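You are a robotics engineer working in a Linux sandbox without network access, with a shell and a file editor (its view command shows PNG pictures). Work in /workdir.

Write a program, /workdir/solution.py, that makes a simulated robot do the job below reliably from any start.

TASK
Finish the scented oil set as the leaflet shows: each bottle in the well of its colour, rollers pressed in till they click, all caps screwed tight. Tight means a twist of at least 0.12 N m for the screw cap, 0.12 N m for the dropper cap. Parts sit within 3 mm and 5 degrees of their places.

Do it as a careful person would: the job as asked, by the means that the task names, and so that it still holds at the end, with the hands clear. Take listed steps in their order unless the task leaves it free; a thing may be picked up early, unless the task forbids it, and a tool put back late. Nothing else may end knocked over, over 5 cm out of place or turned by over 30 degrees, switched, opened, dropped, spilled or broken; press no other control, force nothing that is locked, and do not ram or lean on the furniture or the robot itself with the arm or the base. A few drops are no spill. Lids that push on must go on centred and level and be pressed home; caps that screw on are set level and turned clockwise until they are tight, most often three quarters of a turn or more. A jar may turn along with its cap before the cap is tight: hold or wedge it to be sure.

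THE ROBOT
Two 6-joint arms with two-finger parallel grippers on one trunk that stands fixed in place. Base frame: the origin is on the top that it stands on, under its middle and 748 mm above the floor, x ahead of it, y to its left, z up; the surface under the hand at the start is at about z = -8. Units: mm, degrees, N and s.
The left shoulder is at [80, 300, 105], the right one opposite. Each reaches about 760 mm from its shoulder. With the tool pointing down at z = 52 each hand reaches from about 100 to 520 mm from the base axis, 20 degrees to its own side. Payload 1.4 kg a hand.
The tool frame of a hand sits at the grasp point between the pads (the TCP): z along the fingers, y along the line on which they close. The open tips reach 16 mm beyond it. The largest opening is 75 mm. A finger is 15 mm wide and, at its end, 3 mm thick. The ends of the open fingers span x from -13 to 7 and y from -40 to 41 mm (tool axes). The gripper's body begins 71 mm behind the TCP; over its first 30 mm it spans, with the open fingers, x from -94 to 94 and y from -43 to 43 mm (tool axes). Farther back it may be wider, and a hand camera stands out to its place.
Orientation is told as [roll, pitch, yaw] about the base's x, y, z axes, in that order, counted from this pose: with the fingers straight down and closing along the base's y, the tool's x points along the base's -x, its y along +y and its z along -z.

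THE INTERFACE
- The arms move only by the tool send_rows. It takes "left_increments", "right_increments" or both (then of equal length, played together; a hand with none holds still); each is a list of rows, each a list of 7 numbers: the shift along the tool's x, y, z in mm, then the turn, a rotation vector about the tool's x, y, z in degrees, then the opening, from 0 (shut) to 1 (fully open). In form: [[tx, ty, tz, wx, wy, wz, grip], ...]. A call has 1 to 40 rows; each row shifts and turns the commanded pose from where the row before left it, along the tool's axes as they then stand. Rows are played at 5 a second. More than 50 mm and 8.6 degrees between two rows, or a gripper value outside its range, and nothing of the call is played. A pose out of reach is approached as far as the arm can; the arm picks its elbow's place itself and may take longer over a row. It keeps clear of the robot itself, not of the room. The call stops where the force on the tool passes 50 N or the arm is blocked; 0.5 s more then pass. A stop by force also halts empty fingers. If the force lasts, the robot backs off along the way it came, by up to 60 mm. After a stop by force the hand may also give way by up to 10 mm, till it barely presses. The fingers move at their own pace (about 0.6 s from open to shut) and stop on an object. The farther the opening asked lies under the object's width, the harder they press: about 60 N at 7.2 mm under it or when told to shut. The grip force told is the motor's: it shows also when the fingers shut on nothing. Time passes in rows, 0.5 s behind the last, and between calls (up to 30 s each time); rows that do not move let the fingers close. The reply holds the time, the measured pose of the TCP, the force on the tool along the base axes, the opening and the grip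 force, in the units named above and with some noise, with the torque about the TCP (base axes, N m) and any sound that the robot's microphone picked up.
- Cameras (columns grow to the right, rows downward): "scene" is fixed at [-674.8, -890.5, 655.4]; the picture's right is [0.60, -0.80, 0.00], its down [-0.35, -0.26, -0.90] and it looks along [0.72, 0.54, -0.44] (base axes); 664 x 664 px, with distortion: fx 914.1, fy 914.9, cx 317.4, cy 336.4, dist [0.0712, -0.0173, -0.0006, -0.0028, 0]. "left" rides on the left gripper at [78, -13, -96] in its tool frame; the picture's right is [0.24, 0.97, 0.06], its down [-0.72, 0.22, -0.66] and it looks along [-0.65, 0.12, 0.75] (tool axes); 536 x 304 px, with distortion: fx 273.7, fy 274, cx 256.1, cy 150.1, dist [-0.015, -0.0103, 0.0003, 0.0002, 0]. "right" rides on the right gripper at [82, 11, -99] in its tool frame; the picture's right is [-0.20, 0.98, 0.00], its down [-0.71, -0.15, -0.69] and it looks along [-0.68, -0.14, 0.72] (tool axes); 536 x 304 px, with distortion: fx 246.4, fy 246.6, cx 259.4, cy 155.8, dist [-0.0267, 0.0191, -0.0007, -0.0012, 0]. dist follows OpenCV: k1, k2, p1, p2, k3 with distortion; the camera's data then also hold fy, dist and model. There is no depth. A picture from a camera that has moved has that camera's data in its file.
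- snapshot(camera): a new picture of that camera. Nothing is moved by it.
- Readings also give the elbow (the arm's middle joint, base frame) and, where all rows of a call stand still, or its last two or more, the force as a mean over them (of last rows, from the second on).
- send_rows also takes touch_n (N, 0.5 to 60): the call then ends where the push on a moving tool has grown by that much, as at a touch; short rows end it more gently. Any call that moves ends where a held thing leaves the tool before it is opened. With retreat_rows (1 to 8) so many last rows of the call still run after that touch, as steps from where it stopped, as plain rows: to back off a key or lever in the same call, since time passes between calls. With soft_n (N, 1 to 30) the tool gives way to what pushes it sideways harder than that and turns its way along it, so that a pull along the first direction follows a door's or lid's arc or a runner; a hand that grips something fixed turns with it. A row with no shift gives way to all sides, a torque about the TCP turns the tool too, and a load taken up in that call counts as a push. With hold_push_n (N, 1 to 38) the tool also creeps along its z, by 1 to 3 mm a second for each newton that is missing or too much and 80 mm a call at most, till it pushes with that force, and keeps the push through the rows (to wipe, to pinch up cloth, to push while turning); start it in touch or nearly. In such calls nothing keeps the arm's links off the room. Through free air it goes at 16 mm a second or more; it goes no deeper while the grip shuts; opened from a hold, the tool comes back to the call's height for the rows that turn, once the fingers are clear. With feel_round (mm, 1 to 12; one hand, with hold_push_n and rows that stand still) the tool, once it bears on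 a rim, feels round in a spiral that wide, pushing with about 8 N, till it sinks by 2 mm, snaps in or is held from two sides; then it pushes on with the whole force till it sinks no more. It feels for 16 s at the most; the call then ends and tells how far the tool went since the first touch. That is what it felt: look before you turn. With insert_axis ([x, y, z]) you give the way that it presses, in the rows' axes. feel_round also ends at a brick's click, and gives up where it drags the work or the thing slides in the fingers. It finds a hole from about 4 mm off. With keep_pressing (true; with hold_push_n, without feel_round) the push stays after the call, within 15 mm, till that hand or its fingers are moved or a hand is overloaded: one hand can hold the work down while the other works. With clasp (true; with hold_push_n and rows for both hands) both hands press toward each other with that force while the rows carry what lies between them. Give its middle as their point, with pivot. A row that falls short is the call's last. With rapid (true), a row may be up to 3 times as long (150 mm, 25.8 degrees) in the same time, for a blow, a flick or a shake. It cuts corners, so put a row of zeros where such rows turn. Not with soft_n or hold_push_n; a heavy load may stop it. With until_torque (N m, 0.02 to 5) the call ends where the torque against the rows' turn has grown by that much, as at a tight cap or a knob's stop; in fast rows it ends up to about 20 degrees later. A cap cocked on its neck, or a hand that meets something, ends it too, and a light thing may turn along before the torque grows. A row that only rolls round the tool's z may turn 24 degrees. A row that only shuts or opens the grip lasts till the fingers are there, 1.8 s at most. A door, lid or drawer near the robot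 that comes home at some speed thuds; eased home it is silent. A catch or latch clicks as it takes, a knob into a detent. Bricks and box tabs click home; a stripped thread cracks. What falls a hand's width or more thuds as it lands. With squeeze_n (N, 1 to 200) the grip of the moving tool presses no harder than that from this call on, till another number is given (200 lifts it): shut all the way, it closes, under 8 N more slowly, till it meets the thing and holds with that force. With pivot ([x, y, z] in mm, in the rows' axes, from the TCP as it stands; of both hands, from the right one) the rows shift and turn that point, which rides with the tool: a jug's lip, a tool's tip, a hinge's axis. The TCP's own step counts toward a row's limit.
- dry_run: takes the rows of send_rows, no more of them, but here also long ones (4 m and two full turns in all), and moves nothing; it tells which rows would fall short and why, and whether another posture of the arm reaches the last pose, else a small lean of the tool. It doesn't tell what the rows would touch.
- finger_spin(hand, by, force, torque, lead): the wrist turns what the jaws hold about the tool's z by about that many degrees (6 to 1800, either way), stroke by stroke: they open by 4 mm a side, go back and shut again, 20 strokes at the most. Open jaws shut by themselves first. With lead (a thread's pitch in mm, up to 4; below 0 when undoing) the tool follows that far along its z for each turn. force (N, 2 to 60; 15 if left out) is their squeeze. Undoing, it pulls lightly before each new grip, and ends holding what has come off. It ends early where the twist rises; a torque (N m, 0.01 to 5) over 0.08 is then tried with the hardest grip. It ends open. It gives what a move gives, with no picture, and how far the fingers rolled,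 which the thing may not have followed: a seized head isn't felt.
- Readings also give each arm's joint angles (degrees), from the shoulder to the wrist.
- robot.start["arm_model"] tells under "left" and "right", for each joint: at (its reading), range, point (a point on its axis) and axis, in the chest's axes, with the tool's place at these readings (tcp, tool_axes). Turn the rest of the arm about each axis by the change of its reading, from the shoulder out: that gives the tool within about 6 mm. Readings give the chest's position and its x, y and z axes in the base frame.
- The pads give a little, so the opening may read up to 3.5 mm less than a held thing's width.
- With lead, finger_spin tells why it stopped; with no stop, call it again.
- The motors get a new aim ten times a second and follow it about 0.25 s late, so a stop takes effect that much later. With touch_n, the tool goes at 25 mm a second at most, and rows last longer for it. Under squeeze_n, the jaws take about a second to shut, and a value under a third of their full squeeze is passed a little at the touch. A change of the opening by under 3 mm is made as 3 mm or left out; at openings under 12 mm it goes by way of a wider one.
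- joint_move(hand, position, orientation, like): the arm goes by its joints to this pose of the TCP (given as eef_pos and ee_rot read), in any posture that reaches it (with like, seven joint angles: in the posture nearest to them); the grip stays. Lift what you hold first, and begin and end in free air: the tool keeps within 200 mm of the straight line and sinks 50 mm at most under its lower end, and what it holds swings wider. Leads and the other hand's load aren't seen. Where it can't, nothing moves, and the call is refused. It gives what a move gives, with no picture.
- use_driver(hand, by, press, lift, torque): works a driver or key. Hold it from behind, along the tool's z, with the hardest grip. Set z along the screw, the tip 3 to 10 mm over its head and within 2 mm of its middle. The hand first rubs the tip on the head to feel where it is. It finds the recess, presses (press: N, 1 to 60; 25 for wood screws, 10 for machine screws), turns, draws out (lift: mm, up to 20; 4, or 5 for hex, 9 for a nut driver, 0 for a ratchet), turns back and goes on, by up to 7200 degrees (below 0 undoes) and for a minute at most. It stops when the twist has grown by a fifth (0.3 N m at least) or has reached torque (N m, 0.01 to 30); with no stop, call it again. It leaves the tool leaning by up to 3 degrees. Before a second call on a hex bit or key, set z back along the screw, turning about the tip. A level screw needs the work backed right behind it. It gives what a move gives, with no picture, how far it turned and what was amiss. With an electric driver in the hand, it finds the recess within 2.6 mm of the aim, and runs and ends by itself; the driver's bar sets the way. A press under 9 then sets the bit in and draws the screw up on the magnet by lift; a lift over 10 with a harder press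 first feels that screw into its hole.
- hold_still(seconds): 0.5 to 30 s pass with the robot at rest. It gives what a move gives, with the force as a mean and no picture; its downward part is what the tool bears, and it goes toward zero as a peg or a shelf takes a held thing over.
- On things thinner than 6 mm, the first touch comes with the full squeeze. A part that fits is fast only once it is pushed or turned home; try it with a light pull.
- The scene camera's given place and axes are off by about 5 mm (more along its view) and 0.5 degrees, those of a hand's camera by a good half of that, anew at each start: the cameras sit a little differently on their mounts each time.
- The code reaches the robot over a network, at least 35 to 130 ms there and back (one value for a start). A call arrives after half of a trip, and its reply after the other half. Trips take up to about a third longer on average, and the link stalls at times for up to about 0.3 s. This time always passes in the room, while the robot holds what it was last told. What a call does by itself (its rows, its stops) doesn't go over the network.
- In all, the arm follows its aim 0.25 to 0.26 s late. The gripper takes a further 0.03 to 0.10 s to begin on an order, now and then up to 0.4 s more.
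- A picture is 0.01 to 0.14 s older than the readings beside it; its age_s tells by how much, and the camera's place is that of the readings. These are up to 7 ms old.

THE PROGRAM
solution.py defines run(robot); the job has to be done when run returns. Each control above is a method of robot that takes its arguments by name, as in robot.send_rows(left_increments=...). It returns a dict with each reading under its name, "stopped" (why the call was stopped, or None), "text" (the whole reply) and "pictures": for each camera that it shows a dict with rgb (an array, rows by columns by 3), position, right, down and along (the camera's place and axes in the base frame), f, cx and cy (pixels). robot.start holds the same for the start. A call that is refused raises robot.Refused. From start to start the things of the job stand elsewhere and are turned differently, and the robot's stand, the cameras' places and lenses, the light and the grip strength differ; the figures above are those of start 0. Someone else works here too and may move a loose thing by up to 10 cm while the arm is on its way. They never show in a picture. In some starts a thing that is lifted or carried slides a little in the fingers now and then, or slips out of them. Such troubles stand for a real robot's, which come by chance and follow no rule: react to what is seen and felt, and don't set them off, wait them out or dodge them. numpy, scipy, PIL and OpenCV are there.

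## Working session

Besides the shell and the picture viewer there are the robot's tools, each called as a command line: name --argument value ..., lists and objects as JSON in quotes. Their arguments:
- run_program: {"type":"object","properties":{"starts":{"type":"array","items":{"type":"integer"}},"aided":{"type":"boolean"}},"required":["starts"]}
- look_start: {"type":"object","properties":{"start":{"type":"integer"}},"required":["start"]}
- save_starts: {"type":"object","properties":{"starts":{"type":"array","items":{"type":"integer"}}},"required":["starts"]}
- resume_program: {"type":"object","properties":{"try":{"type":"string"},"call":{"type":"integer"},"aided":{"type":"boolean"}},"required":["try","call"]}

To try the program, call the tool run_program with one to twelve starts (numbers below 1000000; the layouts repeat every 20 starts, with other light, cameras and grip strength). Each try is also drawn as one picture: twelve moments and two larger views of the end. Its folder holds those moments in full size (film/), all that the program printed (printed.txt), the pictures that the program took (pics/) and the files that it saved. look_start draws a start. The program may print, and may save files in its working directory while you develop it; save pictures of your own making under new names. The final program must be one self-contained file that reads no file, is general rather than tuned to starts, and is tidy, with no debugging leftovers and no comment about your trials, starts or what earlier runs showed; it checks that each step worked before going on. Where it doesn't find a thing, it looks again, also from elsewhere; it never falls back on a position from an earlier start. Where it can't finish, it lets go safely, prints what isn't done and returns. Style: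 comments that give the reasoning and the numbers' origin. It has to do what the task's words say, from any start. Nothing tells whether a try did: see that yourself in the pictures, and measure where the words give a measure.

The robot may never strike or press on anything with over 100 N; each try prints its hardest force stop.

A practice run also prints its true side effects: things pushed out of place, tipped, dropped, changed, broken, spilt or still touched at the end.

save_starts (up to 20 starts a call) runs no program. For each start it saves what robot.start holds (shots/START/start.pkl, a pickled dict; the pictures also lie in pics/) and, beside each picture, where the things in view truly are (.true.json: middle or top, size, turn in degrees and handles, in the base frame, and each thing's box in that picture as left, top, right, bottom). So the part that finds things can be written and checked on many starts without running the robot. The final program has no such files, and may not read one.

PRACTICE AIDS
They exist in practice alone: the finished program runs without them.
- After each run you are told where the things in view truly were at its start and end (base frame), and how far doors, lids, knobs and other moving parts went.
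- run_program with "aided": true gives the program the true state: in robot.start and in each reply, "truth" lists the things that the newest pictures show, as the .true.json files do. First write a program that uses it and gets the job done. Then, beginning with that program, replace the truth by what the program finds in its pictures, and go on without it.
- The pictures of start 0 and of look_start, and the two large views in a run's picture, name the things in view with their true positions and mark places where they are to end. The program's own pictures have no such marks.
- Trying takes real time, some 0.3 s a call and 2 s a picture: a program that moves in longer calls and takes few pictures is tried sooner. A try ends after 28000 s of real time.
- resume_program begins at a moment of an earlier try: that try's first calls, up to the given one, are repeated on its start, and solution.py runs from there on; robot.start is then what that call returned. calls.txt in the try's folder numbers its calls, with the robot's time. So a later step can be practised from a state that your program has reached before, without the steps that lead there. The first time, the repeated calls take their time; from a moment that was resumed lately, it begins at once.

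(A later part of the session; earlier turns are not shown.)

```bash
cd /workdir && cat src/d_world.py
```

```text
# ----------------------------------------------------------------------------------------
# Pictures, and the estimate of where everything is.
# ----------------------------------------------------------------------------------------
# Colours: hue with its leeway in degrees, then saturation and brightness (the table's is 1),
# each as the value that doesn't fit at all and the value that fits fully.
TINTS = {"dark": (0, 180, (-1, 0), (0.65, 0.42)), "black": (0, 180, (0.5, 0.3), (0.6, 0.45)),
         "white": (0, 180, (0.28, 0.16), (0.45, 0.65)), "warm": (35, 28, (0.2, 0.35), (0.2, 0.35)),
         "lavender": (268, 17, (0.12, 0.27), (0.25, 0.4)), "rose": (335, 17, (0.12, 0.27), (0.25, 0.4)),
         "mint": (138, 30, (0.12, 0.27), (0.25, 0.4)), "marigold": (30, 17, (0.12, 0.27), (0.25, 0.4))}


def ramp(value, zero, one):
    return np.clip((value - zero) / (one - zero), 0, 1)


def pixels_at(image, uv):
    flat = uv.reshape(-1, uv.shape[-2], 2).astype(np.float32)
    found = cv2.remap(image, flat, None, cv2.INTER_LINEAR, borderMode=cv2.BORDER_REPLICATE)
    return found.reshape(uv.shape[:-1] + image.shape[2:])


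def kept_awhile(method):
    """A property that is stored for the last few pictures only, as it takes megabytes."""
    return property(functools.lru_cache(2)(method))


class View:
    """One picture of a hand camera, with the readings of both arms at that moment."""

    def __init__(self, hand, picture, postures):
        self.hand, self.postures, self.rgb = hand, postures, picture["rgb"]
        self.focal = np.array([picture["f"], picture.get("fy", picture["f"])])
        self.centre = np.array([picture["cx"], picture["cy"]])
        self.distortion = picture.get("dist", np.zeros(5))
        self.size = np.array(self.rgb.shape[1::-1])
        self.pose = None  # the camera's place, set by World
        self.hands = []  # the grippers as they stood, for what they hide

    @property
    def eye(self):
        return self.pose[:3, 3]

    @kept_awhile
    def image(self):
        """Colours as shares of the table's, which takes out the light and the camera's cast.
        The table is the brighter part of what is smooth and nearly grey."""
        image = cv2.GaussianBlur(self.rgb.astype(np.float32), (0, 0), 0.7)
        small = image[::4, ::4].reshape(-1, 3)
        small = small[small.min(1) > 0.55 * small.max(1)]
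        level = small.mean(1)
        return image / np.median(small[level >= 0.7 * np.percentile(level, 90)], 0)

    @kept_awhile
    def slopes(self):
        return [cv2.Sobel(self.image, -1, *order, scale=1 / 8) for order in ((1, 0), (0, 1))]

    @property
    def busy(self):
        return cv2.magnitude(*(cv2.cvtColor(slope, cv2.COLOR_RGB2GRAY) for slope in self.slopes))

    def edge_maps(self):
        """For eight directions across an edge, how much each pixel looks like one (0 to 255)."""
        maps = []
        for angle in np.arange(8) * np.pi / 8:
            strength = edge_strength(*self.slopes, np.cos(angle), np.sin(angle))
            crest = strength / (cv2.dilate(strength, np.ones((3, 3))) + 1e-6)
            maps.append(255 * crest ** 2 * strength ** 2 / (strength ** 2 + 0.025 ** 2))
        return np.array(maps, np.uint8)

    def tints(self):
        return cv2.cvtColor(cv2.convertScaleAbs(self.image, alpha=160), cv2.COLOR_RGB2HSV_FULL)

    def colour(self, name):
        """How well each pixel fits a colour (0 to 255)."""
        hue, leeway, saturation, brightness = TINTS[name]
        levels = np.arange(256)
        fits = np.dstack([ramp(np.abs((levels * 360 / 256 - hue + 180) % 360 - 180), leeway + 15, leeway),
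                          ramp(levels / 255, *saturation), 255 * ramp(levels / 160, *brightness)])
        return functools.reduce(np.multiply, cv2.split(cv2.LUT(self.tints, fits.astype(np.float32))))

    def project(self, points):
        """Pixel places of points, and whether they are inside the picture."""
        local = apply(inv(self.pose), points)
        x, y = np.moveaxis(local[..., :2] / np.maximum(local[..., 2:], 1), -1, 0)
        k1, k2, p1, p2, k3 = self.distortion
        r2 = np.minimum(x * x + y * y, 3)  # the lens model folds back outside the picture
        bulge = 1 + r2 * (k1 + r2 * (k2 + r2 * k3))
        uv = np.stack([x * bulge + 2 * p1 * x * y + p2 * (r2 + 2 * x * x),
                       y * bulge + 2 * p2 * x * y + p1 * (r2 + 2 * y * y)], -1)
        uv = uv * self.focal + self.centre
        return uv, (local[..., 2] > 20) & (r2 < 3) & np.all((uv > 3) & (uv < self.size - 4), -1)

    def rays(self, uv):
        """Unit vectors from the camera through pixel places."""
        flat = cv2.undistortPoints(((uv - self.centre) / self.focal)[:, None], np.eye(3), np.array(self.distortion))
        return unit(np.insert(flat[:, 0], 2, 1, axis=1)) @ self.pose[:3, :3].T

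    def across(self, points, directions):
        """Pixel places of edge points, and unit vectors across the edges."""
        uv = self.project(points)[0]
        along = unit(self.project(points + 0.1 * directions)[0] - uv)
        return uv, along[:, ::-1] * [1, -1]

    def find_edges(self, uv, across, reach):
        """How far across from each place the picture has an edge, and how clear it is."""
        steps = np.arange(-reach - 0.5, reach + 0.6, 0.5)
        places = uv[:, None] + steps[:, None] * across[:, None]
        strength = edge_strength(*(pixels_at(s, places) for s in self.slopes),
                                 across[:, 0, None, None], across[:, 1, None, None])
        before, here, after = strength[:, :-2], strength[:, 1:-1], strength[:, 2:]
        crest = (here > before) & (here >= after)
        best = (crest * np.sqrt(here) * np.exp(-(steps[1:-1] / reach) ** 2)).argmax(1)
        before, here, after, crest = (a[np.arange(len(uv)), best] for a in (before, here, after, crest))
        fine = 0.25 * (after - before) / np.maximum(2 * here - before - after, 1e-6)
        return steps[best + 1] + crest * fine, crest * ramp(here, 0.012, 0.04)


def edge_strength(slope_x, slope_y, cos, sin):
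    """The change of colour across a direction, less that along it."""
    cos, sin = np.float32(cos), np.float32(sin)
    across, along = slope_x * cos + slope_y * sin, slope_y * cos - slope_x * sin
    return np.sqrt(np.maximum((across * across - 2 * along * along) @ np.ones(3, np.float32), 0))


class Thing:
    """Something on the table or, with a carrier, in that hand. Its pose is the anchor,
    nudged by six numbers of the estimate."""

    def __init__(self, kind, slot):
        self.kind, self.slot, self.shape = kind, slot, SHAPES[kind]
        self.anchor = self.carrier = self.last_seen = None


# What lies between the motors' readings and the truth: (usual value, spread) of each term.
ARM_ERRORS = {
    "base": ([0, 0, 1, 0, -1.2, 0], [4, 4, 6, 0.3, 0.5, 0.3]),  # against the table's top, z = 0
    "zero": (0, [1, 0.6, 0.6, 2.5, 2, 2.5]),  # of each joint, degrees
    "gain": (0, 0.0015),
    "sag": ([0, 0.06, 0.045, 0.41, 0.82, 0.82], [0, 0.03, 0.03, 0.15, 0.25, 0]),  # degrees a N m
    "play": ([0.14, 0.03, 0.02, 0.03, 0.03, 0.05], 0.025),  # a link trails its motor
    "mount": (0, [2.3, 2.3, 4, 0.25, 0.25, 0.2]),  # of the camera
    "slack": (0, [0.06, 0.05, 0.05, 0.06, 0.06, 0.08]),  # the rest, new with each posture
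}


class World:
    """A Kalman filter over the arms' errors, the set's scale and the poses of all things.

    The hands are some degrees off their readings, and the parts need a fraction of a
    millimetre. So every picture is fitted with the edges of the known shapes, which
    corrects the arm and the things together.
    """

    def __init__(self, start):
        self.x, self.cov = np.zeros(0), np.zeros((0, 0))
        self.scale_slot = self.reserve([1.0], [0.05])
        self.slots = {hand: {name: self.reserve(np.zeros(6) + usual, np.zeros(6) + spread)
                             for name, (usual, spread) in ARM_ERRORS.items()} for hand in SIDE}
        self.usual, self.first_doubt = self.x.copy(), np.diag(self.cov).copy()
        self.mounts, self.postures, self.things = {}, {}, []
        self.fixtures = list(ROBOT_BASE)  # what is only in the way: shapes and their poses
        self.table = np.full(MAP.shape[:2], 999.0)  # each place's distance from the free part's end
        for hand in SIDE:
            picture = start["pictures"][hand]
            camera = shift(*picture["position"])
            axes = np.stack([picture[name] for name in ("right", "down", "along")], 1)
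            camera[:3, :3] = Rotation.from_matrix(axes).as_matrix()
            self.mounts[hand] = inv(read_tool(start, hand)) @ camera

    def reserve(self, values, spreads):
        slot = np.arange(len(values)) + len(self.x)
        self.x = np.append(self.x, values)
        self.cov = np.pad(self.cov, (0, len(values)))
        self.cov[slot, slot] = np.square(spreads)
        return slot

    @property
    def scale(self):
        return self.x[self.scale_slot[0]]

    def add(self, kind):
        self.things.append(Thing(kind, self.reserve(np.zeros(6), np.zeros(6))))
        return self.things[-1]

    def put(self, thing, pose, spread, carrier=None):
        """Start afresh on a thing. Pose and spread are in the table's or the carrier's axes."""
        thing.anchor, thing.carrier = pose, carrier
        self.x[thing.slot] = self.cov[thing.slot] = self.cov[:, thing.slot] = 0
        root = np.kron(np.eye(2), pose[:3, :3].T) * spread
        self.cov[np.ix_(thing.slot, thing.slot)] = root @ root.T

    def lose(self, thing):
        if thing.anchor is not None:
            thing.last_seen = self.middle(thing) * [1, 1, 0]
        thing.anchor = thing.carrier = None

    def pin(self, thing):
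        """Measure all else from this thing, by taking its pose as exact."""
        shared = self.cov[:, thing.slot]
        self.cov -= shared @ np.linalg.pinv(shared[thing.slot], 1e-9) @ shared.T

    @contextlib.contextmanager
    def reconsidering(self):
        """To go over the same pictures again, now from close to the answer: the estimate is
        doubted as at first, and at the end its head start is taken out of the result."""
        count = len(self.usual)
        head_start = (self.x[:count] - self.usual) / (self.first_doubt + 1e-12)
        self.cov[:count] = self.cov[:, :count] = 0
        self.cov[:count, :count] = np.diag(self.first_doubt)
        yield
        self.x -= self.cov[:, :count] @ head_start

    def known(self):
        return [thing for thing in self.things if thing.anchor is not None]

    def set_posture(self, hand, posture):
        """Take an arm's new readings. The farther it went, the less of its slack is known."""
        old, self.postures[hand] = self.postures.get(hand, posture), posture
        slot = self.slots[hand]["slack"]
        kept = np.exp(-np.abs(posture.q - old.q).max() / 15) * np.where(posture.way == old.way, 1, 0.8)
        self.x[slot] *= kept
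        self.cov[slot] *= kept[:, None]
        self.cov[:, slot] *= kept
        self.cov[slot, slot] += (1 - kept ** 2) * np.square(ARM_ERRORS["slack"][1])

    def joint_errors(self, hand, q, way, x):
        term = {name: x[..., slot] for name, slot in self.slots[hand].items()}
        return (term["zero"] + term["slack"] + term["gain"] * (q - [0, 10, 90, 60, 90, 0])
                + term["sag"] * weight_torques(hand, q) - term["play"] * way)

    def base(self, hand, x):
        foot = shift(*shoulder(hand)[:2])
        return foot @ nudge(x[..., self.slots[hand]["base"]]) @ inv(foot)

    def frames(self, hand, q=None, x=None):
        """Where the links truly are, at these readings or at the present ones."""
        x, posture = self.x if x is None else x, self.postures[hand]
        q, base = posture.q if q is None else q, self.base(hand, x)
        return [base @ frame for frame in links(hand, q + self.joint_errors(hand, q, posture.way, x))]

    def tool(self, hand, x=None):
        return self.frames(hand, x=x)[-1]

    def joints(self, hand, tool):
        """The readings at which the tool is truly at this pose."""
        true = joints_for(hand, inv(self.base(hand, self.x)) @ tool)
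        q = true - self.x[self.slots[hand]["zero"]]
        return true - self.joint_errors(hand, q, self.postures[hand].way, self.x)

    def mount(self, hand, x=None):
        return self.mounts[hand] @ nudge((self.x if x is None else x)[..., self.slots[hand]["mount"]])

    def camera(self, hand, x=None):
        return self.tool(hand, x=x) @ self.mount(hand, x)

    def own_pose(self, thing, x=None):
        return thing.anchor @ nudge((self.x if x is None else x)[..., thing.slot])

    def pose(self, thing, x=None):
        pose = self.own_pose(thing, x)
        return self.tool(thing.carrier, x=x) @ pose if thing.carrier else pose

    def middle(self, thing):
        return apply(self.sized(self.pose(thing)), MIDDLE[thing.kind] * Z)

    def sized(self, pose, x=None):
        """A pose that also brings a shape to the set's scale."""
        scale = (self.x if x is None else x)[..., self.scale_slot, None]
        return pose * (scale * [1, 1, 1, 0] + [0, 0, 0, 1])

    def gripper(self, hand, x=None):
        """Shapes and poses of two fingers and the rest of the gripper."""
        tool, half = self.tool(hand, x=x), self.postures[hand].width / 2
        return [(SHAPES["finger+"], tool @ shift(y=half)), (SHAPES["finger-"], tool @ shift(y=-half)),
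                (SHAPES["palm"], tool)]

    def bodies(self, without=()):
        return self.fixtures + [(thing.shape, self.sized(self.pose(thing)))
                            for thing in self.known() if thing not in without]

    def enter(self, view):
        """Go to the moment of a picture."""
        for hand, posture in view.postures.items():
            self.set_posture(hand, posture)
        view.pose = self.camera(view.hand)
        view.hands = self.gripper("left") + self.gripper("right")

    def doubt(self, view, thing):
        """By how many millimetres a thing may be off where the camera expects it."""
        spread = np.sqrt(np.abs(np.diag(self.cov))) + 1e-9
        trials = self.x + np.vstack([0 * spread, np.diag(spread)])
        places = (inv(self.camera(view.hand, trials)) @ self.pose(thing, trials))[:, :3, 3]
        slopes = (places[1:] - places[0]) / spread[:, None]
        return np.sqrt(np.trace(slopes.T @ self.cov @ slopes))

    def fit(self, view, found, reaches=(3, 3, 2, 1.5)):
        """Correct the estimate by the edges of things. `found` gives for each thing the pose at
        which a search saw it, or None."""
        targets = [(thing.shape, lambda x, thing=thing: self.sized(self.pose(thing, x), x),
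                    self.bodies([thing]) + view.hands, pose) for thing, pose in found.items()]
        self.fit_shapes(view, targets, reaches)

    def fit_fingers(self, view, hand=None):
        """Its own fingers show how a camera sits on the hand; those of the other hand tie the
        two arms together."""
        self.enter(view)
        hand, reach = (hand, 4) if hand else (view.hand, 12)
        parts, targets = self.gripper(hand), []
        view.hands = self.gripper(OTHER[hand])
        for k in (0, 1):
            (shape, pose), others = parts[k], [parts[1 - k], parts[2], *self.bodies()]
            found = match([view], shape, pose[None], others, reach, 0.5, view.pose[:3, :2].T)
            log("  finger", found.score, int(found.count), (found.pose - pose)[:3, 3])  # DEV
            if found.score > 0.3:
                targets.append((shape, lambda x, k=k: self.gripper(hand, x)[k][1], others + view.hands, found.pose))
        self.fit_shapes(view, targets, (4, 4, 3, 2, 1.5))

    def fit_shapes(self, view, targets, reaches):
        prior, count = self.x.copy(), len(self.x)
        step = 1e-3 * np.sqrt(np.abs(np.diag(self.cov))) + 1e-9
        trials = prior + np.vstack([np.zeros(count), np.diag(step)])
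        to_camera = inv(self.camera(view.hand, trials))
        changes = [to_camera @ place(trials) for _, place, _, _ in targets]
        changes = [(c[1:, :3] - c[0, :3]).reshape(count, 12) / step[:, None] for c in changes]
        for round_, reach in enumerate(reaches):
            normal, pull = np.zeros((count, count)), np.zeros(count)
            for (shape, place, others, found_at), change in zip(targets, changes):
                slopes, offsets, clear, noise = self.edge_rows(view, shape, place(self.x), others, change,
                                                        reach, None if round_ else found_at)
                if found_at is None or round_:
                    clear = clear / (1 + (offsets / (0.4 * reach)) ** 2) ** 2
                # Neighbouring edge points share their errors: all of a thing's count as 25 at most.
                weights = clear / noise ** 2 * min(0.5, 25 / (clear.sum() + 1e-6))
                normal += slopes.T @ (weights[:, None] * slopes)
                pull += slopes.T @ (weights * offsets)
            cov = np.linalg.solve(np.eye(count) + self.cov @ normal, self.cov)
            pull += normal @ (self.x - prior)
            self.x = prior + cov @ pull
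            view.pose = self.camera(view.hand)
        self.cov = (cov + cov.T) / 2
        self.surprise = (self.x - prior) @ (pull - normal @ (self.x - prior))
        self.enter(view)

    def edge_rows(self, view, shape, pose, others, change, reach, found_at):
        """For a shape's visible edge points: how each would move with the estimate, and how
        far off the picture shows it."""
        edges, shown = visible_edges(view, shape, pose, others)
        own = edges[shown, :3]
        if len(own) < 4:
            return np.zeros((0, len(self.x))), np.zeros(0), np.zeros(0), 1.0
        uv, across = view.across(apply(pose, own), edges[shown, 3:] @ pose[:3, :3].T)
        if found_at is None:
            offsets, clear = view.find_edges(uv, across, reach)
        else:
            offsets = np.sum(across * (view.project(apply(found_at, own))[0] - uv), 1)
            clear = np.ones(len(uv))
        local = apply(inv(view.pose) @ pose, own)
        sideways = across * view.focal / local[:, 2:]
        moves = np.hstack([sideways, -np.sum(sideways * local[:, :2], 1)[:, None] / local[:, 2:]])
        lever = np.hstack([own, np.ones((len(own), 1))])
        noise = np.hypot(0.36, 0.15 * view.focal[0] / local[:, 2])  # pixels; the shapes are good to 0.15 mm
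        self.last = (shown, moves, uv, across)  # DEV
        return (moves[:, :, None] * lever[:, None]).reshape(-1, 12) @ change.T, offsets, clear, noise


def hidden(eye, points, bodies, margin=1.5):
    """Whether any of the bodies lies between the eye and each point."""
    rays, covered = unit(points - eye), np.zeros(len(points), bool)
    for shape, pose in bodies:
        centre = apply(pose, shape.bounds.centre) - eye
        passes = centre @ centre - np.maximum(rays @ centre, 0) ** 2
        near = ~covered & (passes < (1.15 * shape.bounds.radius + margin) ** 2)
        if near.any():
            back = inv(pose)
            covered[near] = shape.hides(apply(back, eye), apply(back, points[near]), margin)
    return covered


def in_sight(view, shape, pose, own, others, wanted=True):
    """Which of a shape's own points the picture shows, at one pose or at each of several."""
    eye, points = apply(inv(pose), view.eye), apply(pose, own)
    shown = wanted & view.project(points)[1]
    if shown.any():
        shown &= ~shape.hides(eye[..., None, :], own, -0.55)
        shown[shown] = ~hidden(view.eye, points[shown], others)
    return shown


def visible_edges(view, shape, pose, others, every=1):
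    eye = apply(inv(pose), view.eye)
    edges, exists = shape.edges(eye)
    edges, exists = edges[..., ::every, :], exists[..., ::every]
    broadside = np.abs(np.sum(unit(edges[..., :3] - eye[..., None, :]) * edges[..., 3:], -1)) < 0.95
    return edges, in_sight(view, shape, pose, edges[..., :3], others, exists & broadside)


Match = collections.namedtuple("Match", "score pose edges colour count")


def match(views, shape, poses, others, reach, step, axes=(X, Y), every=1):
    """Try each pose, shifted along two axes, against the edges and colours of the pictures."""
    steps = step * np.arange(-round(reach / step), round(reach / step) + 1)
    shifts = np.stack(grid(steps, steps)).astype(np.float32)
    names = ["edges", *shape.spots]
    sums = {name: np.zeros((len(poses), shifts.shape[1])) for name in names}
    counts = {name: np.zeros((len(poses), 1)) for name in names}
    for view, name in itertools.product(views, names):
        if name == "edges":
            edges, shown = visible_edges(view, shape, poses, others + view.hands, every)
            points = apply(poses, edges[..., :3])[shown]
            directions = (edges[..., 3:] @ np.swapaxes(poses[:, :3, :3], 1, 2))[shown]
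            uv, across = view.across(points, directions)
            maps, layer = view.edge_maps, np.round(heading(across) / 22.5).astype(int) % 8
        else:
            shown = in_sight(view, shape, poses, shape.spots[name], others + view.hands)
            points = apply(poses, shape.spots[name])[shown]
            uv = view.project(points)[0]
            maps, layer = view.colour(name), np.zeros(len(uv), int)
        moves = np.stack([view.project(points + axis)[0] - uv for axis in axes], -1)
        u, v = (np.clip(moves[:, k].astype(np.float32) @ shifts + (uv[:, k, None] + 0.5).astype(np.float32),
                        0, view.size[k] - 1).astype(np.int32) for k in (0, 1))
        values = maps.ravel()[(layer[:, None] * view.size[1] + v) * view.size[0] + u]
        owner = np.arange(len(poses))[:, None] == np.nonzero(shown)[0]
        sums[name] += owner.astype(np.float32) @ values / 255
        counts[name] += shown.sum(1, keepdims=True)
    edges = sums["edges"] / (counts["edges"] + 8)  # a few points can fit by chance
    colour = np.ones_like(edges)
    for name in shape.spots:
        colour *= (sums[name] + 2.4) / (counts[name] + 3)  # what is unseen counts as 0.8
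    score = edges * np.sqrt(colour)
    best = np.unravel_index(score.argmax(), score.shape)
    pose = shift(*(shifts[:, best[1]] @ np.array(axes))) @ poses[best[0]]
    return Match(score[best], pose, edges[best], colour[best], counts["edges"][best[0], 0])
```

```bash
cd /workdir && cat src/e_find.py src/g_survey.py
```

```text
# ----------------------------------------------------------------------------------------
# Finding things whose place isn't known yet.
# ----------------------------------------------------------------------------------------
CELL = 3.0  # mm, of the map of the table that the arms can reach
MAP = np.stack(np.meshgrid(np.arange(-90, 750, CELL), np.arange(-810, 810, CELL), [0.0],
                           indexing="ij"), -1)[:, :, 0]
# How things show on the map: their colour, its height over the table and its width.
LOOKS = {"table": ("white", 0, 0), "holder": ("warm", 16, 45), "roller": ("white", 8, 15),
         "cap": ("warm", 12, 21), "dropper": ("black", 12, 21), **{name: (name, 30, 24) for name in COLOURS}}


def on_map(values, points):
    cells = np.round((points - MAP[0, 0])[..., :2] / CELL).astype(int)
    return values[tuple(np.moveaxis(np.clip(cells, 0, np.subtract(values.shape, 1)), -1, 0))]


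def from_above(view, image, height):
    """A picture laid flat on the map, as if all that it shows were at this height."""
    uv, inside = view.project(MAP + height * Z)
    return pixels_at(image, uv).astype(np.float32), inside


def peaks(score, count, apart):
    """The places of the map's best scores."""
    size = 2 * int(apart / CELL) + 1
    rows, columns = np.nonzero((score == cv2.dilate(score, np.ones((size, size)))) & (score > 0))
    order = np.argsort(-score[rows, columns])[:count]
    return [(score[cell], MAP[cell]) for cell in zip(rows[order], columns[order])]


def rigid(pose):
    return pose / np.append(norm(pose[:3, :3].T), 1)


def variants(kind, pose, yaws, sizes=(1.0,)):
    """A pose turned about the vertical through the thing's middle, and resized."""
    here = shift(*apply(pose, MIDDLE[kind] * Z))
    return np.concatenate([here @ turn("z", yaws) @ inv(here) @ pose @ np.diag([size] * 3 + [1])
                           for size in sizes])


def find_rack(view):
    """The rack shows as four dark wells in a row, in wood, with its labels toward the robot."""
    level, inside = from_above(view, view.image.mean(2), D["rh"])
    wood = cv2.blur(from_above(view, view.colour("warm"), D["rh"])[0], (19, 19)) / 255
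    around = cv2.morphologyEx(level, cv2.MORPH_CLOSE, np.ones((17, 17)))
    wells = cv2.blur(ramp(level / (around + 1e-3), 0.85, 0.6) * inside, (7, 7)) * ramp(wood, 0.2, 0.5)
    guesses = []
    for yaw, size in zip(*grid(np.arange(-60, 61, 3), np.arange(0.88, 1.15, 0.045))):
        pose = turn("z", yaw) @ np.diag([size] * 3 + [1])
        offsets = apply(pose, [(D["wx"], k * D["wp"], 0) for k in (-1.5, -0.5, 0.5, 1.5)])
        score = np.prod([np.roll(wells, -np.round(o[:2] / CELL).astype(int), (0, 1)) for o in offsets], 0)
        cell = np.unravel_index(score.argmax(), score.shape)
        guesses.append((score[cell], shift(*MAP[cell]) @ pose))
    score, pose = max(guesses, key=lambda guess: guess[0])
    if score < 0.02:
        return None
    poses = variants("rack", pose, np.arange(-3, 3.1), np.arange(0.955, 1.05, 0.015))
    return match([view], SHAPES["rack"], poses, ROBOT_BASE, 8, 1.0, every=3)


def surface_points(views):
    """Points in space, from features that two pictures share."""
    sift, features, points = cv2.SIFT_create(500, contrastThreshold=0.02), [], []
    for view in views:
        keys, looks = sift.detectAndCompute(cv2.cvtColor(view.rgb, cv2.COLOR_RGB2GRAY), None)
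        if len(keys) > 1:
            rays = view.rays(np.array([key.pt for key in keys]))
            free = ~hidden(view.eye, view.eye + 900 * rays, view.hands, 6)
            features.append((view.eye, rays[free], unit(looks[free])))
    for (a, rays_a, looks_a), (b, rays_b, looks_b) in itertools.combinations(features, 2):
        i, j = np.nonzero(looks_a @ looks_b.T > 0.93)
        normal = np.cross(rays_a[i], rays_b[j]) + 1e-9
        depth = np.sum(np.cross(b - a, rays_b[j]) * normal, 1) / norm(normal) ** 2
        meet = (np.abs(unit(normal) @ (b - a)) < 2.5) & (norm(normal) > 0.15) & (depth > 150) & (depth < 800)
        points.append(a + (depth[:, None] * rays_a[i])[meet])
    points = np.vstack(points)
    points = points[(points[:, 0] > 150) & (points[:, 2] > 35) & (points[:, 2] < 330)]
    return points[KDTree(points).query_ball_point(points, 12, return_length=True) > 3]


def find_leaflet(views):
    """The leaflet is a board that leans away from the robot: the plane with the most features.
    Returns the bodies to keep off: the board with all under it, or none."""
    points, boards = surface_points(views), []
    for yaw, lean in zip(*grid(np.arange(-60, 61, 1.5), np.arange(15, 50, 1.5))):
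        axes = turn("z", yaw) @ turn("y", lean)
        counts, levels = np.histogram(points @ axes[:3, 0], np.arange(100, 800, 3.0))
        counts = np.convolve(counts, [1, 2, 1], "same")
        boards.append((counts.max(), axes @ shift(levels[counts.argmax()] + 1.5)))
    count, pose = max(boards, key=lambda board: board[0])
    if count < 60:
        return []
    local = apply(inv(pose), points)
    along = np.sort(local[np.abs(local[:, 0]) < 5, 1])
    along = max(np.split(along, 1 + np.nonzero(np.diff(along) > 70)[0]), key=len)
    sides = np.percentile(along, [0.5, 99.5]) + [-40, 40]  # its margins are blank
    foot = -pose[2, 3] / pose[2, 2]
    face = apply(pose, np.stack(grid([-4], sides, [foot, foot + 360]), 1))
    return [(Shape(Solid(np.vstack([face, face * [1, 1, 0]]))), np.eye(4))]


def table_maps(views, bodies, kinds):
    """How much each place looks like each kind of thing, on average over the pictures that
    show it with none of the bodies in the way. The steeper a picture sees it, the more it counts."""
    sums = np.zeros((len(kinds), *MAP.shape[:2], 2), np.float32)
    for view in views:
        columns, rows = (np.arange(1.5, size, 4) for size in view.size)
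        rays = view.rays(np.stack(grid(rows, columns)[::-1], 1))
        ends = view.eye + rays * view.pose[2, 3] / np.maximum(-rays[:, 2:], 0.1)
        free = ~hidden(view.eye, ends, bodies, 1.5 + view.eye[2] / 150) & ~hidden(view.eye, ends, view.hands, 4)
        free = cv2.resize(free.reshape(len(rows), -1).astype(np.float32), view.size) > 0.95
        steep = unit(view.eye - MAP)[..., 2:] ** 4
        places = {height: view.project(MAP + height * Z) for height in {LOOKS[kind][1] for kind in kinds}}
        for total, kind in zip(sums, kinds):
            uv, inside = places[LOOKS[kind][1]]
            both = np.dstack([telltale(kind, view) * free, free]).astype(np.float32)
            total += steep * inside[..., None] * pixels_at(both, uv)
    return dict(zip(kinds, sums[..., 0] / (sums[..., 1] + 0.05)))


def telltale(kind, view):
    fit = view.colour(LOOKS[kind][0]) / 255
    if kind == "table":
        return ndimage.binary_erosion((fit > 0.5) & (view.busy < 0.02), iterations=2, border_value=1)
    if kind == "roller":  # a crest of brightness, some mm wide, that falls off to every side
        size = 2.7 * view.focal[0] / view.eye[2]
        level = cv2.GaussianBlur(np.log(view.image.min(2) + 0.1), (0, 0), size)
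        xx, yy, xy = (cv2.Sobel(level, -1, *order, scale=size ** 2 / 4) for order in ((2, 0), (0, 2), (1, 1)))
        bulge = -(xx + yy) / 2 - np.hypot((xx - yy) / 2, xy)
        return fit * ramp(bulge - 0.4 * size * np.hypot(*np.gradient(level)), 0.004, 0.03)
    return fit


def free_table(plain, rack, bodies):
    """Each place's distance from the end of the table's free part: from jars, wall and floor,
    which are wide patches that don't look plain and aren't explained by known bodies."""
    bare = plain > 0.45
    for shape, pose in bodies:
        bare |= shape.solids[0].gap(apply(inv(pose), MAP + Z)) < 25
    local = apply(inv(rack), MAP)
    bare |= (np.abs(local[..., 0]) < 140) & (np.abs(local[..., 1] + 110) < 290)  # round rack and holder
    for hand in SIDE:
        bare |= norm((MAP - shoulder(hand))[..., :2]) < 125  # the arm can't see its own foot
    inside = ndimage.distance_transform_edt(ndimage.distance_transform_edt(~bare, CELL) < 36, CELL) > 43
    pieces = ndimage.label(inside)[0]
    inside = pieces == on_map(pieces, rack[:3, 3])
    return ndimage.distance_transform_edt(inside, CELL) - ndimage.distance_transform_edt(~inside, CELL) - 10


def resting_poses(kind, step):
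    """The ways in which a thing can rest with its middle over the origin, at scale 1."""
    corners = SHAPES[kind].bounds.corners
    yaws = np.arange(0, 360, step)
    if kind == "holder":
        return turn("z", np.arange(-60, 61, step / 4))
    lying = turn("z", yaws) @ shift(z=corners[:, 0].max()) @ turn("y", 90) @ shift(z=-MIDDLE[kind])
    if kind == "dropper":
        return lying
    standing = turn("z", yaws[yaws < (90 if kind in COLOURS else 1)]) @ shift(z=-corners[:, 2].min())
    upturned = [shift(z=corners[:, 2].max()) @ turn("y", 180)] if kind == "cap" else []
    return np.array([*lying, *standing, *upturned])


def shaded_roller(eye, points, pose):
    """How bright a roller and the table round it look, from the eye through each point. Light
    comes from above, the steel ball is darker, and the roller keeps light off the table."""
    ground = eye + (points - eye) * eye[2] / (eye[2] - points[..., 2:])
    level, nearest = 0.85, np.zeros(points.shape[:-1])
    for radius, z in ((8.3, 5), (5, -4.5)):
        centre = apply(pose, z * Z)
        level = level * (1 - 0.6 * np.minimum(radius ** 2 * centre[2] / norm(ground - centre) ** 3, 1))
    for solid, paleness in zip(SHAPES["roller"].solids, (1, 1, 0.7)):
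        enters, leaves = solid.passage(apply(inv(pose), eye), apply(inv(pose), ground), 0)
        surface, upward = leaves.min(-1), (solid.planes[:, :3] @ pose[2, :3])[leaves.argmin(-1)]
        front = surface > np.maximum(enters, nearest)
        level[front], nearest[front] = paleness * (0.74 + 0.24 * upward[front]), surface[front]
    return level


def match_shading(views, poses, bodies, reach, cell):
    """A roller is white on white, and its edges can be too faint to search by. So its shading
    is correlated with the pictures, which are laid flat at its height for that."""
    def detail(level, valid):
        both = np.dstack([np.log(level + 0.1) * valid, valid + 1e-6]).astype(np.float32)
        fine, coarse = (cv2.GaussianBlur(both, (0, 0), blur) for blur in (1.15, 5 / cell))
        return 0.2 * np.tanh(5 * (fine[..., 0] / fine[..., 1] - coarse[..., 0] / coarse[..., 1])) * valid

    def sums(patch, weights):
        return cv2.matchTemplate(patch.astype(np.float32), weights.astype(np.float32), cv2.TM_CCORR)

    centre, border = apply(poses[0], MIDDLE["roller"] * Z), round(reach / cell)
    half = round(21 / cell) + border
    plane = centre + cell * np.moveaxis(np.mgrid[-half:half + 1, -half:half + 1, :1], 0, -1)[:, :, 0]
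    inner, middles = (plane[cut:-cut, cut:-cut] for cut in (border, half - border))
    scores = np.zeros((len(poses), *middles.shape[:2]))
    for view in views:
        uv, free = view.project(plane)
        free[free] = ~hidden(view.eye, (plane + 7 * unit(plane - view.eye))[free], bodies + view.hands, 2.5)
        patch = detail(pixels_at(view.image, uv).min(2), free)
        window = ramp(norm(np.cross(inner - centre, unit(view.eye - centre))), 20, 14)
        energy = sums(patch ** 2 + 0.01 ** 2, window)  # with a floor for the grain
        for score, pose in zip(scores, poses):
            expected = detail(shaded_roller(view.eye, inner, pose), np.ones_like(window))
            own_energy = sums(0.85 + 0.15 * free, window * expected ** 2)
            score += sums(patch, window * expected) / np.sqrt(energy * own_energy) / len(views)
    scores *= room_at(middles, bodies) > 4
    best = np.unravel_index(scores.argmax(), scores.shape)
    return Match(max(scores[best], 0) ** 2, shift(*middles[best[1:]] - centre) @ poses[best[0]], 0, 0, 0)


def best_pose(views, kind, poses, bodies, reach, step):
    """Search by shifting the poses over the table, first coarsely and then finely."""
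    if kind == "roller":
        return match_shading(views, poses, bodies, reach, 0.75 * step)
    rough = match(views, SHAPES[kind], poses, bodies, reach, step, every=3)
    return match(views, SHAPES[kind], variants(kind, rough.pose, np.arange(-8, 9, 2)), bodies, 3, 0.6)


def best_views(views, point, bodies, count):
    """The nearest and steepest pictures that show all round a point."""
    around = point + circle(11, 0, 4)

    def worth(view):
        shown = view.project(around)[1] & ~hidden(view.eye, around, bodies + view.hands)
        return shown.mean() ** 2 * view.pose[2, 3] / norm(view.eye - point) ** 3

    ranked = sorted(zip(map(worth, views), range(len(views))), reverse=True)
    return [views[k] for value, k in ranked[:count] if value > 0]


def guesses(world, kind, views, count):
    """Where such a thing may be, apart from those that are known: the best guesses first."""
    bodies, (_, height, width) = world.bodies(), LOOKS[kind]
    likely = table_maps(views, bodies, [kind])[kind]
    spot, around = (cv2.GaussianBlur(likely, (0, 0), share * width / CELL) for share in (0.3, 0.9))
    vacant = (room_at(MAP + height * Z, bodies) > 3) & (world.table > -45)
    poses, found = world.sized(np.eye(4)) @ resting_poses(kind, 30 if kind == "roller" else 12), []
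    reach, step = (75, 3) if kind == "holder" else (0.45 * height + 4.5, 1.7)
    for strength, seed in peaks((spot - around - 0.005) * vacant, count, width):
        shown_in = best_views(views, seed + (height + 6) * Z, bodies, 4)
        guess = best_pose(shown_in, kind, shift(*seed) @ poses, bodies, reach, step)
        found.append((guess.score * strength ** 0.35, guess))
    return [guess for _, guess in sorted(found, key=lambda pair: -pair[0])]


# ----------------------------------------------------------------------------------------
# The first look round.
# ----------------------------------------------------------------------------------------
HEADROOM = 75  # mm: while a bottle's place is unknown, the hands keep above its height
ON_TABLE = [2, 2, 0.2, 0, 0, 5]  # how well the pose of a thing is known when it has been found
SEEN, FOUND = 0.25, 0.3  # scores for a thing where it is expected, and for one that is sought


def sweep(rig, hand, offset=0.0):
    """Pictures straight down from 390 mm, higher than anything on the table. The wrist is
    cocked first to one side and then to the other, which covers all that the arm reaches."""
    postures = [(swing + offset, -20, 108, 76, 45, 100) for swing in range(-85, 46, 26)]
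    postures += [(swing + offset, -20, 108, 76, 135, -100) for swing in range(45, -116, -20)]
    views = []
    rig.park(OTHER[hand])
    for q in postures:
        rig.go(hand, mirrored(hand, q))
        views.append(rig.look(hand))
    return views


def fit_rack(world, rack, view):
    """Calibrate by a picture if it shows the rack. Till an arm has seen the rack a few times,
    it may be off by more than half the wells' pitch, so the search widens step by step."""
    world.enter(view)
    doubt, pose, others = world.doubt(view, rack), world.sized(world.pose(rack)), world.bodies([rack])
    found = match([view], rack.shape, pose[None], others, 9, 1.5, every=3)
    if found.score < 0.58 and doubt > 2.5:
        poses = variants("rack", pose, np.arange(-5, 6), (0.97, 1, 1.03))
        found = match([view], rack.shape, poses, others, 27, 1.5, every=3)
    if found.score < 0.52 and doubt > 10:
        found = find_rack(view) or found
    seen = found.score > 0.5 and found.count > 40 and norm(found.pose[:3, 3] - pose[:3, 3]) < 15 + 5 * doubt
    if seen:
        world.fit(view, {rack: found.pose})
    return seen


def circle_rack(rig, hand, rack, earlier):
    """Pictures of the rack from eight postures as unlike each other as can be, which tells the
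    joints' errors apart. The hand stays above the bottles and short of the leaflet."""
    pose = rig.world.pose(rack)
    rig.park(OTHER[hand])
    q = rig.viewpoints(hand, apply(pose, D["rh"] * Z), [260, 300], [0, 20, 40])[0]
    far = rig.arm_balls(hand, q, 0)[2]
    q = q[(apply(inv(pose), far[..., :3])[..., 0] + far[..., 3]).max(1) < 150]
    views = [view for view in earlier if view.hand == hand]
    for _ in range(8 if len(q) else 0):
        unlike = norm((q[:, None] - [view.postures[hand].q for view in views]) * [2, 2, 2, 1, 1, 0.7])
        if rig.go_to_best(hand, q, unlike.min(1), HEADROOM + 12):
            views.append(rig.look(hand))
            fit_rack(rig.world, rack, views[-1])
    return [view for view in views if view not in earlier]


def calibrate(rig):
    """Find the rack and learn the arms' errors from it. Returns it and the pictures."""
    world, fingers, views, sightings = rig.world, [], [], []
    for hand, arm in rig.arms.items():
        arm.jump(mirrored(hand, [0, -5, 100, 80, 90, 0]))
    for hand, arm in rig.arms.items():
        for opening in (75, 50, 25, 12):
            arm.grip(opening)
            fingers.append(rig.look(hand))
            world.fit_fingers(fingers[-1])
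        arm.grip(0)
    for offset in (0, 11):
        views += sweep(rig, "left", offset) + sweep(rig, "right", offset)
        sightings = [(found, view) for view in views if (found := find_rack(view)) and found.score > 0.45]
        if sightings:
            break
    else:
        raise Setback("the rack wasn't found")
    found, view = max(sightings, key=lambda sighting: sighting[0].score)
    rack, vague = world.add("rack"), [30, 30, 0, 0, 0, 5]
    world.put(rack, rigid(found.pose), vague)
    world.enter(view)
    world.fit(view, {rack: found.pose})
    for view in sorted(views, key=lambda view: norm(view.eye - found.pose[:3, 3])):
        fit_rack(world, rack, view)
    rig.catch_up()
    views = circle_rack(rig, "right", rack, views) + circle_rack(rig, "left", rack, views) + views
    with world.reconsidering():
        world.put(rack, world.pose(rack), vague)
        for view in fingers:
            world.fit_fingers(view)
        for view in views:
            fit_rack(world, rack, view)
    world.pin(rack)
    for view in views:
        world.enter(view)
    rig.catch_up()
    return rack, views


def map_room(world, rack, views):
    """Enter what is only in the way: the leaflet, the end of the free table and the holder."""
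    world.fixtures += find_leaflet(views)
    world.table = free_table(table_maps(views, [], ["table"])["table"], world.pose(rack), world.bodies())
    for guess in guesses(world, "holder", views, 3)[:1]:
        log("holder", guess.score)  # DEV
        if guess.score > 0.3:
            world.put(world.add("holder"), rigid(guess.pose), [2, 2, 0, 0, 0, 1.5])


def read_labels(world, rack, views):
    """The middle of each colour's well, in the rack's axes. The wide well is marigold's."""
    pose, fits = world.sized(world.pose(rack)), collections.Counter()
    places = [k * D["wp"] for k in (1.5, 0.5, -0.5, -1.5)]
    for y in places[:3]:
        spots = apply(pose, np.stack(grid(D["lx"] + np.array([-6, 6]), y + np.arange(-20, 21, 5), [D["rh"]]), 1))
        for view in best_views(views, spots.mean(0), [], 6):
            for colour in COLOURS[:3]:
                fits[colour, y] += pixels_at(view.colour(colour), view.project(spots)[0]).mean()
    order = max(itertools.permutations(COLOURS[:3]), key=lambda order: sum(fits[pair] for pair in zip(order, places)))
    log("labels", [int(v) for v in fits.values()])  # DEV
    return {colour: np.array([D["wx"], y, D["floor"]]) for colour, y in zip((*order, "marigold"), places)}


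def track(world, view, thing):
    """Look for a thing near where it is expected, and correct the estimate by it.
    Returns how well it fits (0 to 1), or None if too little of it is in sight."""
    pose = world.sized(world.pose(thing))
    if thing.carrier:
        pads = world.tool(thing.carrier) @ shift(z=10)
        poses = pads @ turn("y", [0, -3, 3, -6, 6]) @ inv(pads) @ pose
    else:
        poses = variants(thing.kind, pose, [0, -3, 3])
    reach = min(2 + 2.5 * world.doubt(view, thing), 9)
    found = match([view], thing.shape, poses, world.bodies([thing]), reach, 0.5, view.pose[:3, :2].T)
    world.surprise = 0  # DEV
    if found.count >= 15 and found.score > SEEN:
        world.fit(view, {thing: found.pose})
    log("  track", view.hand, thing.kind, np.array([found.score, found.edges, found.colour]), int(found.count), round(world.surprise), as_six(inv(rigid(pose)) @ world.pose(thing)))  # DEV
    return found.score if found.count >= 15 else None


def observe(rig, hand):
    """A new picture, with the arm's calibration brought up to date by the rack and the holder."""
    view = rig.look(hand)
    for thing in rig.world.known():
        if thing.kind in ("rack", "holder"):
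            fit_rack(rig.world, thing, view)
    return view


def views_round(rig, point, distances, slant=38):
    """Pictures of a point from one side after another, for as long as more are asked for.
    `slant` is the best angle of sight from the vertical."""
    world, sides = rig.world, []
    headroom = HEADROOM * any(thing.kind in COLOURS and thing.anchor is None for thing in world.things)
    for hand in sorted(SIDE, key=lambda hand: abs(norm(shoulder(hand) - point) - 280)):
        rig.park(OTHER[hand])
        q, eyes = rig.viewpoints(hand, point, distances, slant + np.array([-26, -10, 2, 14]))
        shown = np.mean([~hidden(spot, eyes, world.bodies(), -1) for spot in point + circle(8, 0, 6)], 0)
        while len(q):
            unlike = np.min([angle_between(eyes - point, side) for side in sides] + [70 + 0 * shown], 0)
            merits = (7 * shown + unlike / 15 - np.abs(angle_between(eyes - point, Z) - slant) / 15
                      - norm(eyes - point) / 40 - norm(q - rig.arms[hand].q) / 200)
            if not rig.go_to_best(hand, q, np.where(unlike > 10, merits, -np.inf), headroom):
                break
            view = observe(rig, hand)
            sides.append(view.eye - point)
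            yield view


def confirm(rig, thing, point):
    """Look closely whether such a thing rests at a point, and if so, enter its pose. One picture
    may be spoilt by glare or by something in the way."""
    world, kind, views, misses = rig.world, thing.kind, [], 0
    poses = shift(*point[:2]) @ world.sized(np.eye(4)) @ resting_poses(kind, 10)
    for view in itertools.islice(views_round(rig, point, [165, 195, 235, 290, 360]), 5):
        found = best_pose([view], kind, poses, world.bodies(), 13, 1.0)
        log("confirm", kind, point.round(), np.array([found.score, found.edges, found.colour]), int(found.count), (apply(found.pose, MIDDLE[kind] * Z) - point).round(), round(heading(found.pose[:3, 2])))  # DEV
        if found.score < 0.75 * FOUND:
            misses += 1 if views or found.score > 0.4 * FOUND else 2
            if misses > 1:
                break
            continue
        views.append(view)
        if len(views) > 2 and (found := best_pose(views, kind, poses, world.bodies(), 13, 1.0)).score > FOUND:
            world.put(thing, rigid(found.pose), ON_TABLE)
            for earlier in views[::-1]:
                world.enter(earlier)
                track(world, earlier, thing)
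            rig.catch_up()
            return True
    return False


def find(rig, things, views):
    """Find lost things of one kind, from the likely places in some pictures."""
    world, kind, tried = rig.world, things[0].kind, []
    lost = [thing for thing in things if thing.anchor is None]
    for guess in guesses(world, kind, views, 24 if kind == "roller" else 10) if lost else []:
        point = apply(guess.pose, MIDDLE[kind] * Z)
        if lost and guess.score > 0.15 and len(tried) < 7 and all(norm(point - other) > 13 for other in tried):
            tried.append(world.middle(lost.pop()) if confirm(rig, lost[-1], point) else point)
    return not lost


def find_again(rig, thing):
    """Look for a thing that was moved or dropped: where it was, round there, then everywhere."""
    if thing.last_seen is not None:
        place = thing.last_seen + LOOKS[thing.kind][1] * Z
        if confirm(rig, thing, place) or find(rig, [thing], list(itertools.islice(views_round(rig, place, [330, 380], 26), 5))):
            return True
    offset = rig.random.uniform(-10, 10)
    return find(rig, [thing], sweep(rig, "left", offset) + sweep(rig, "right", offset))
```

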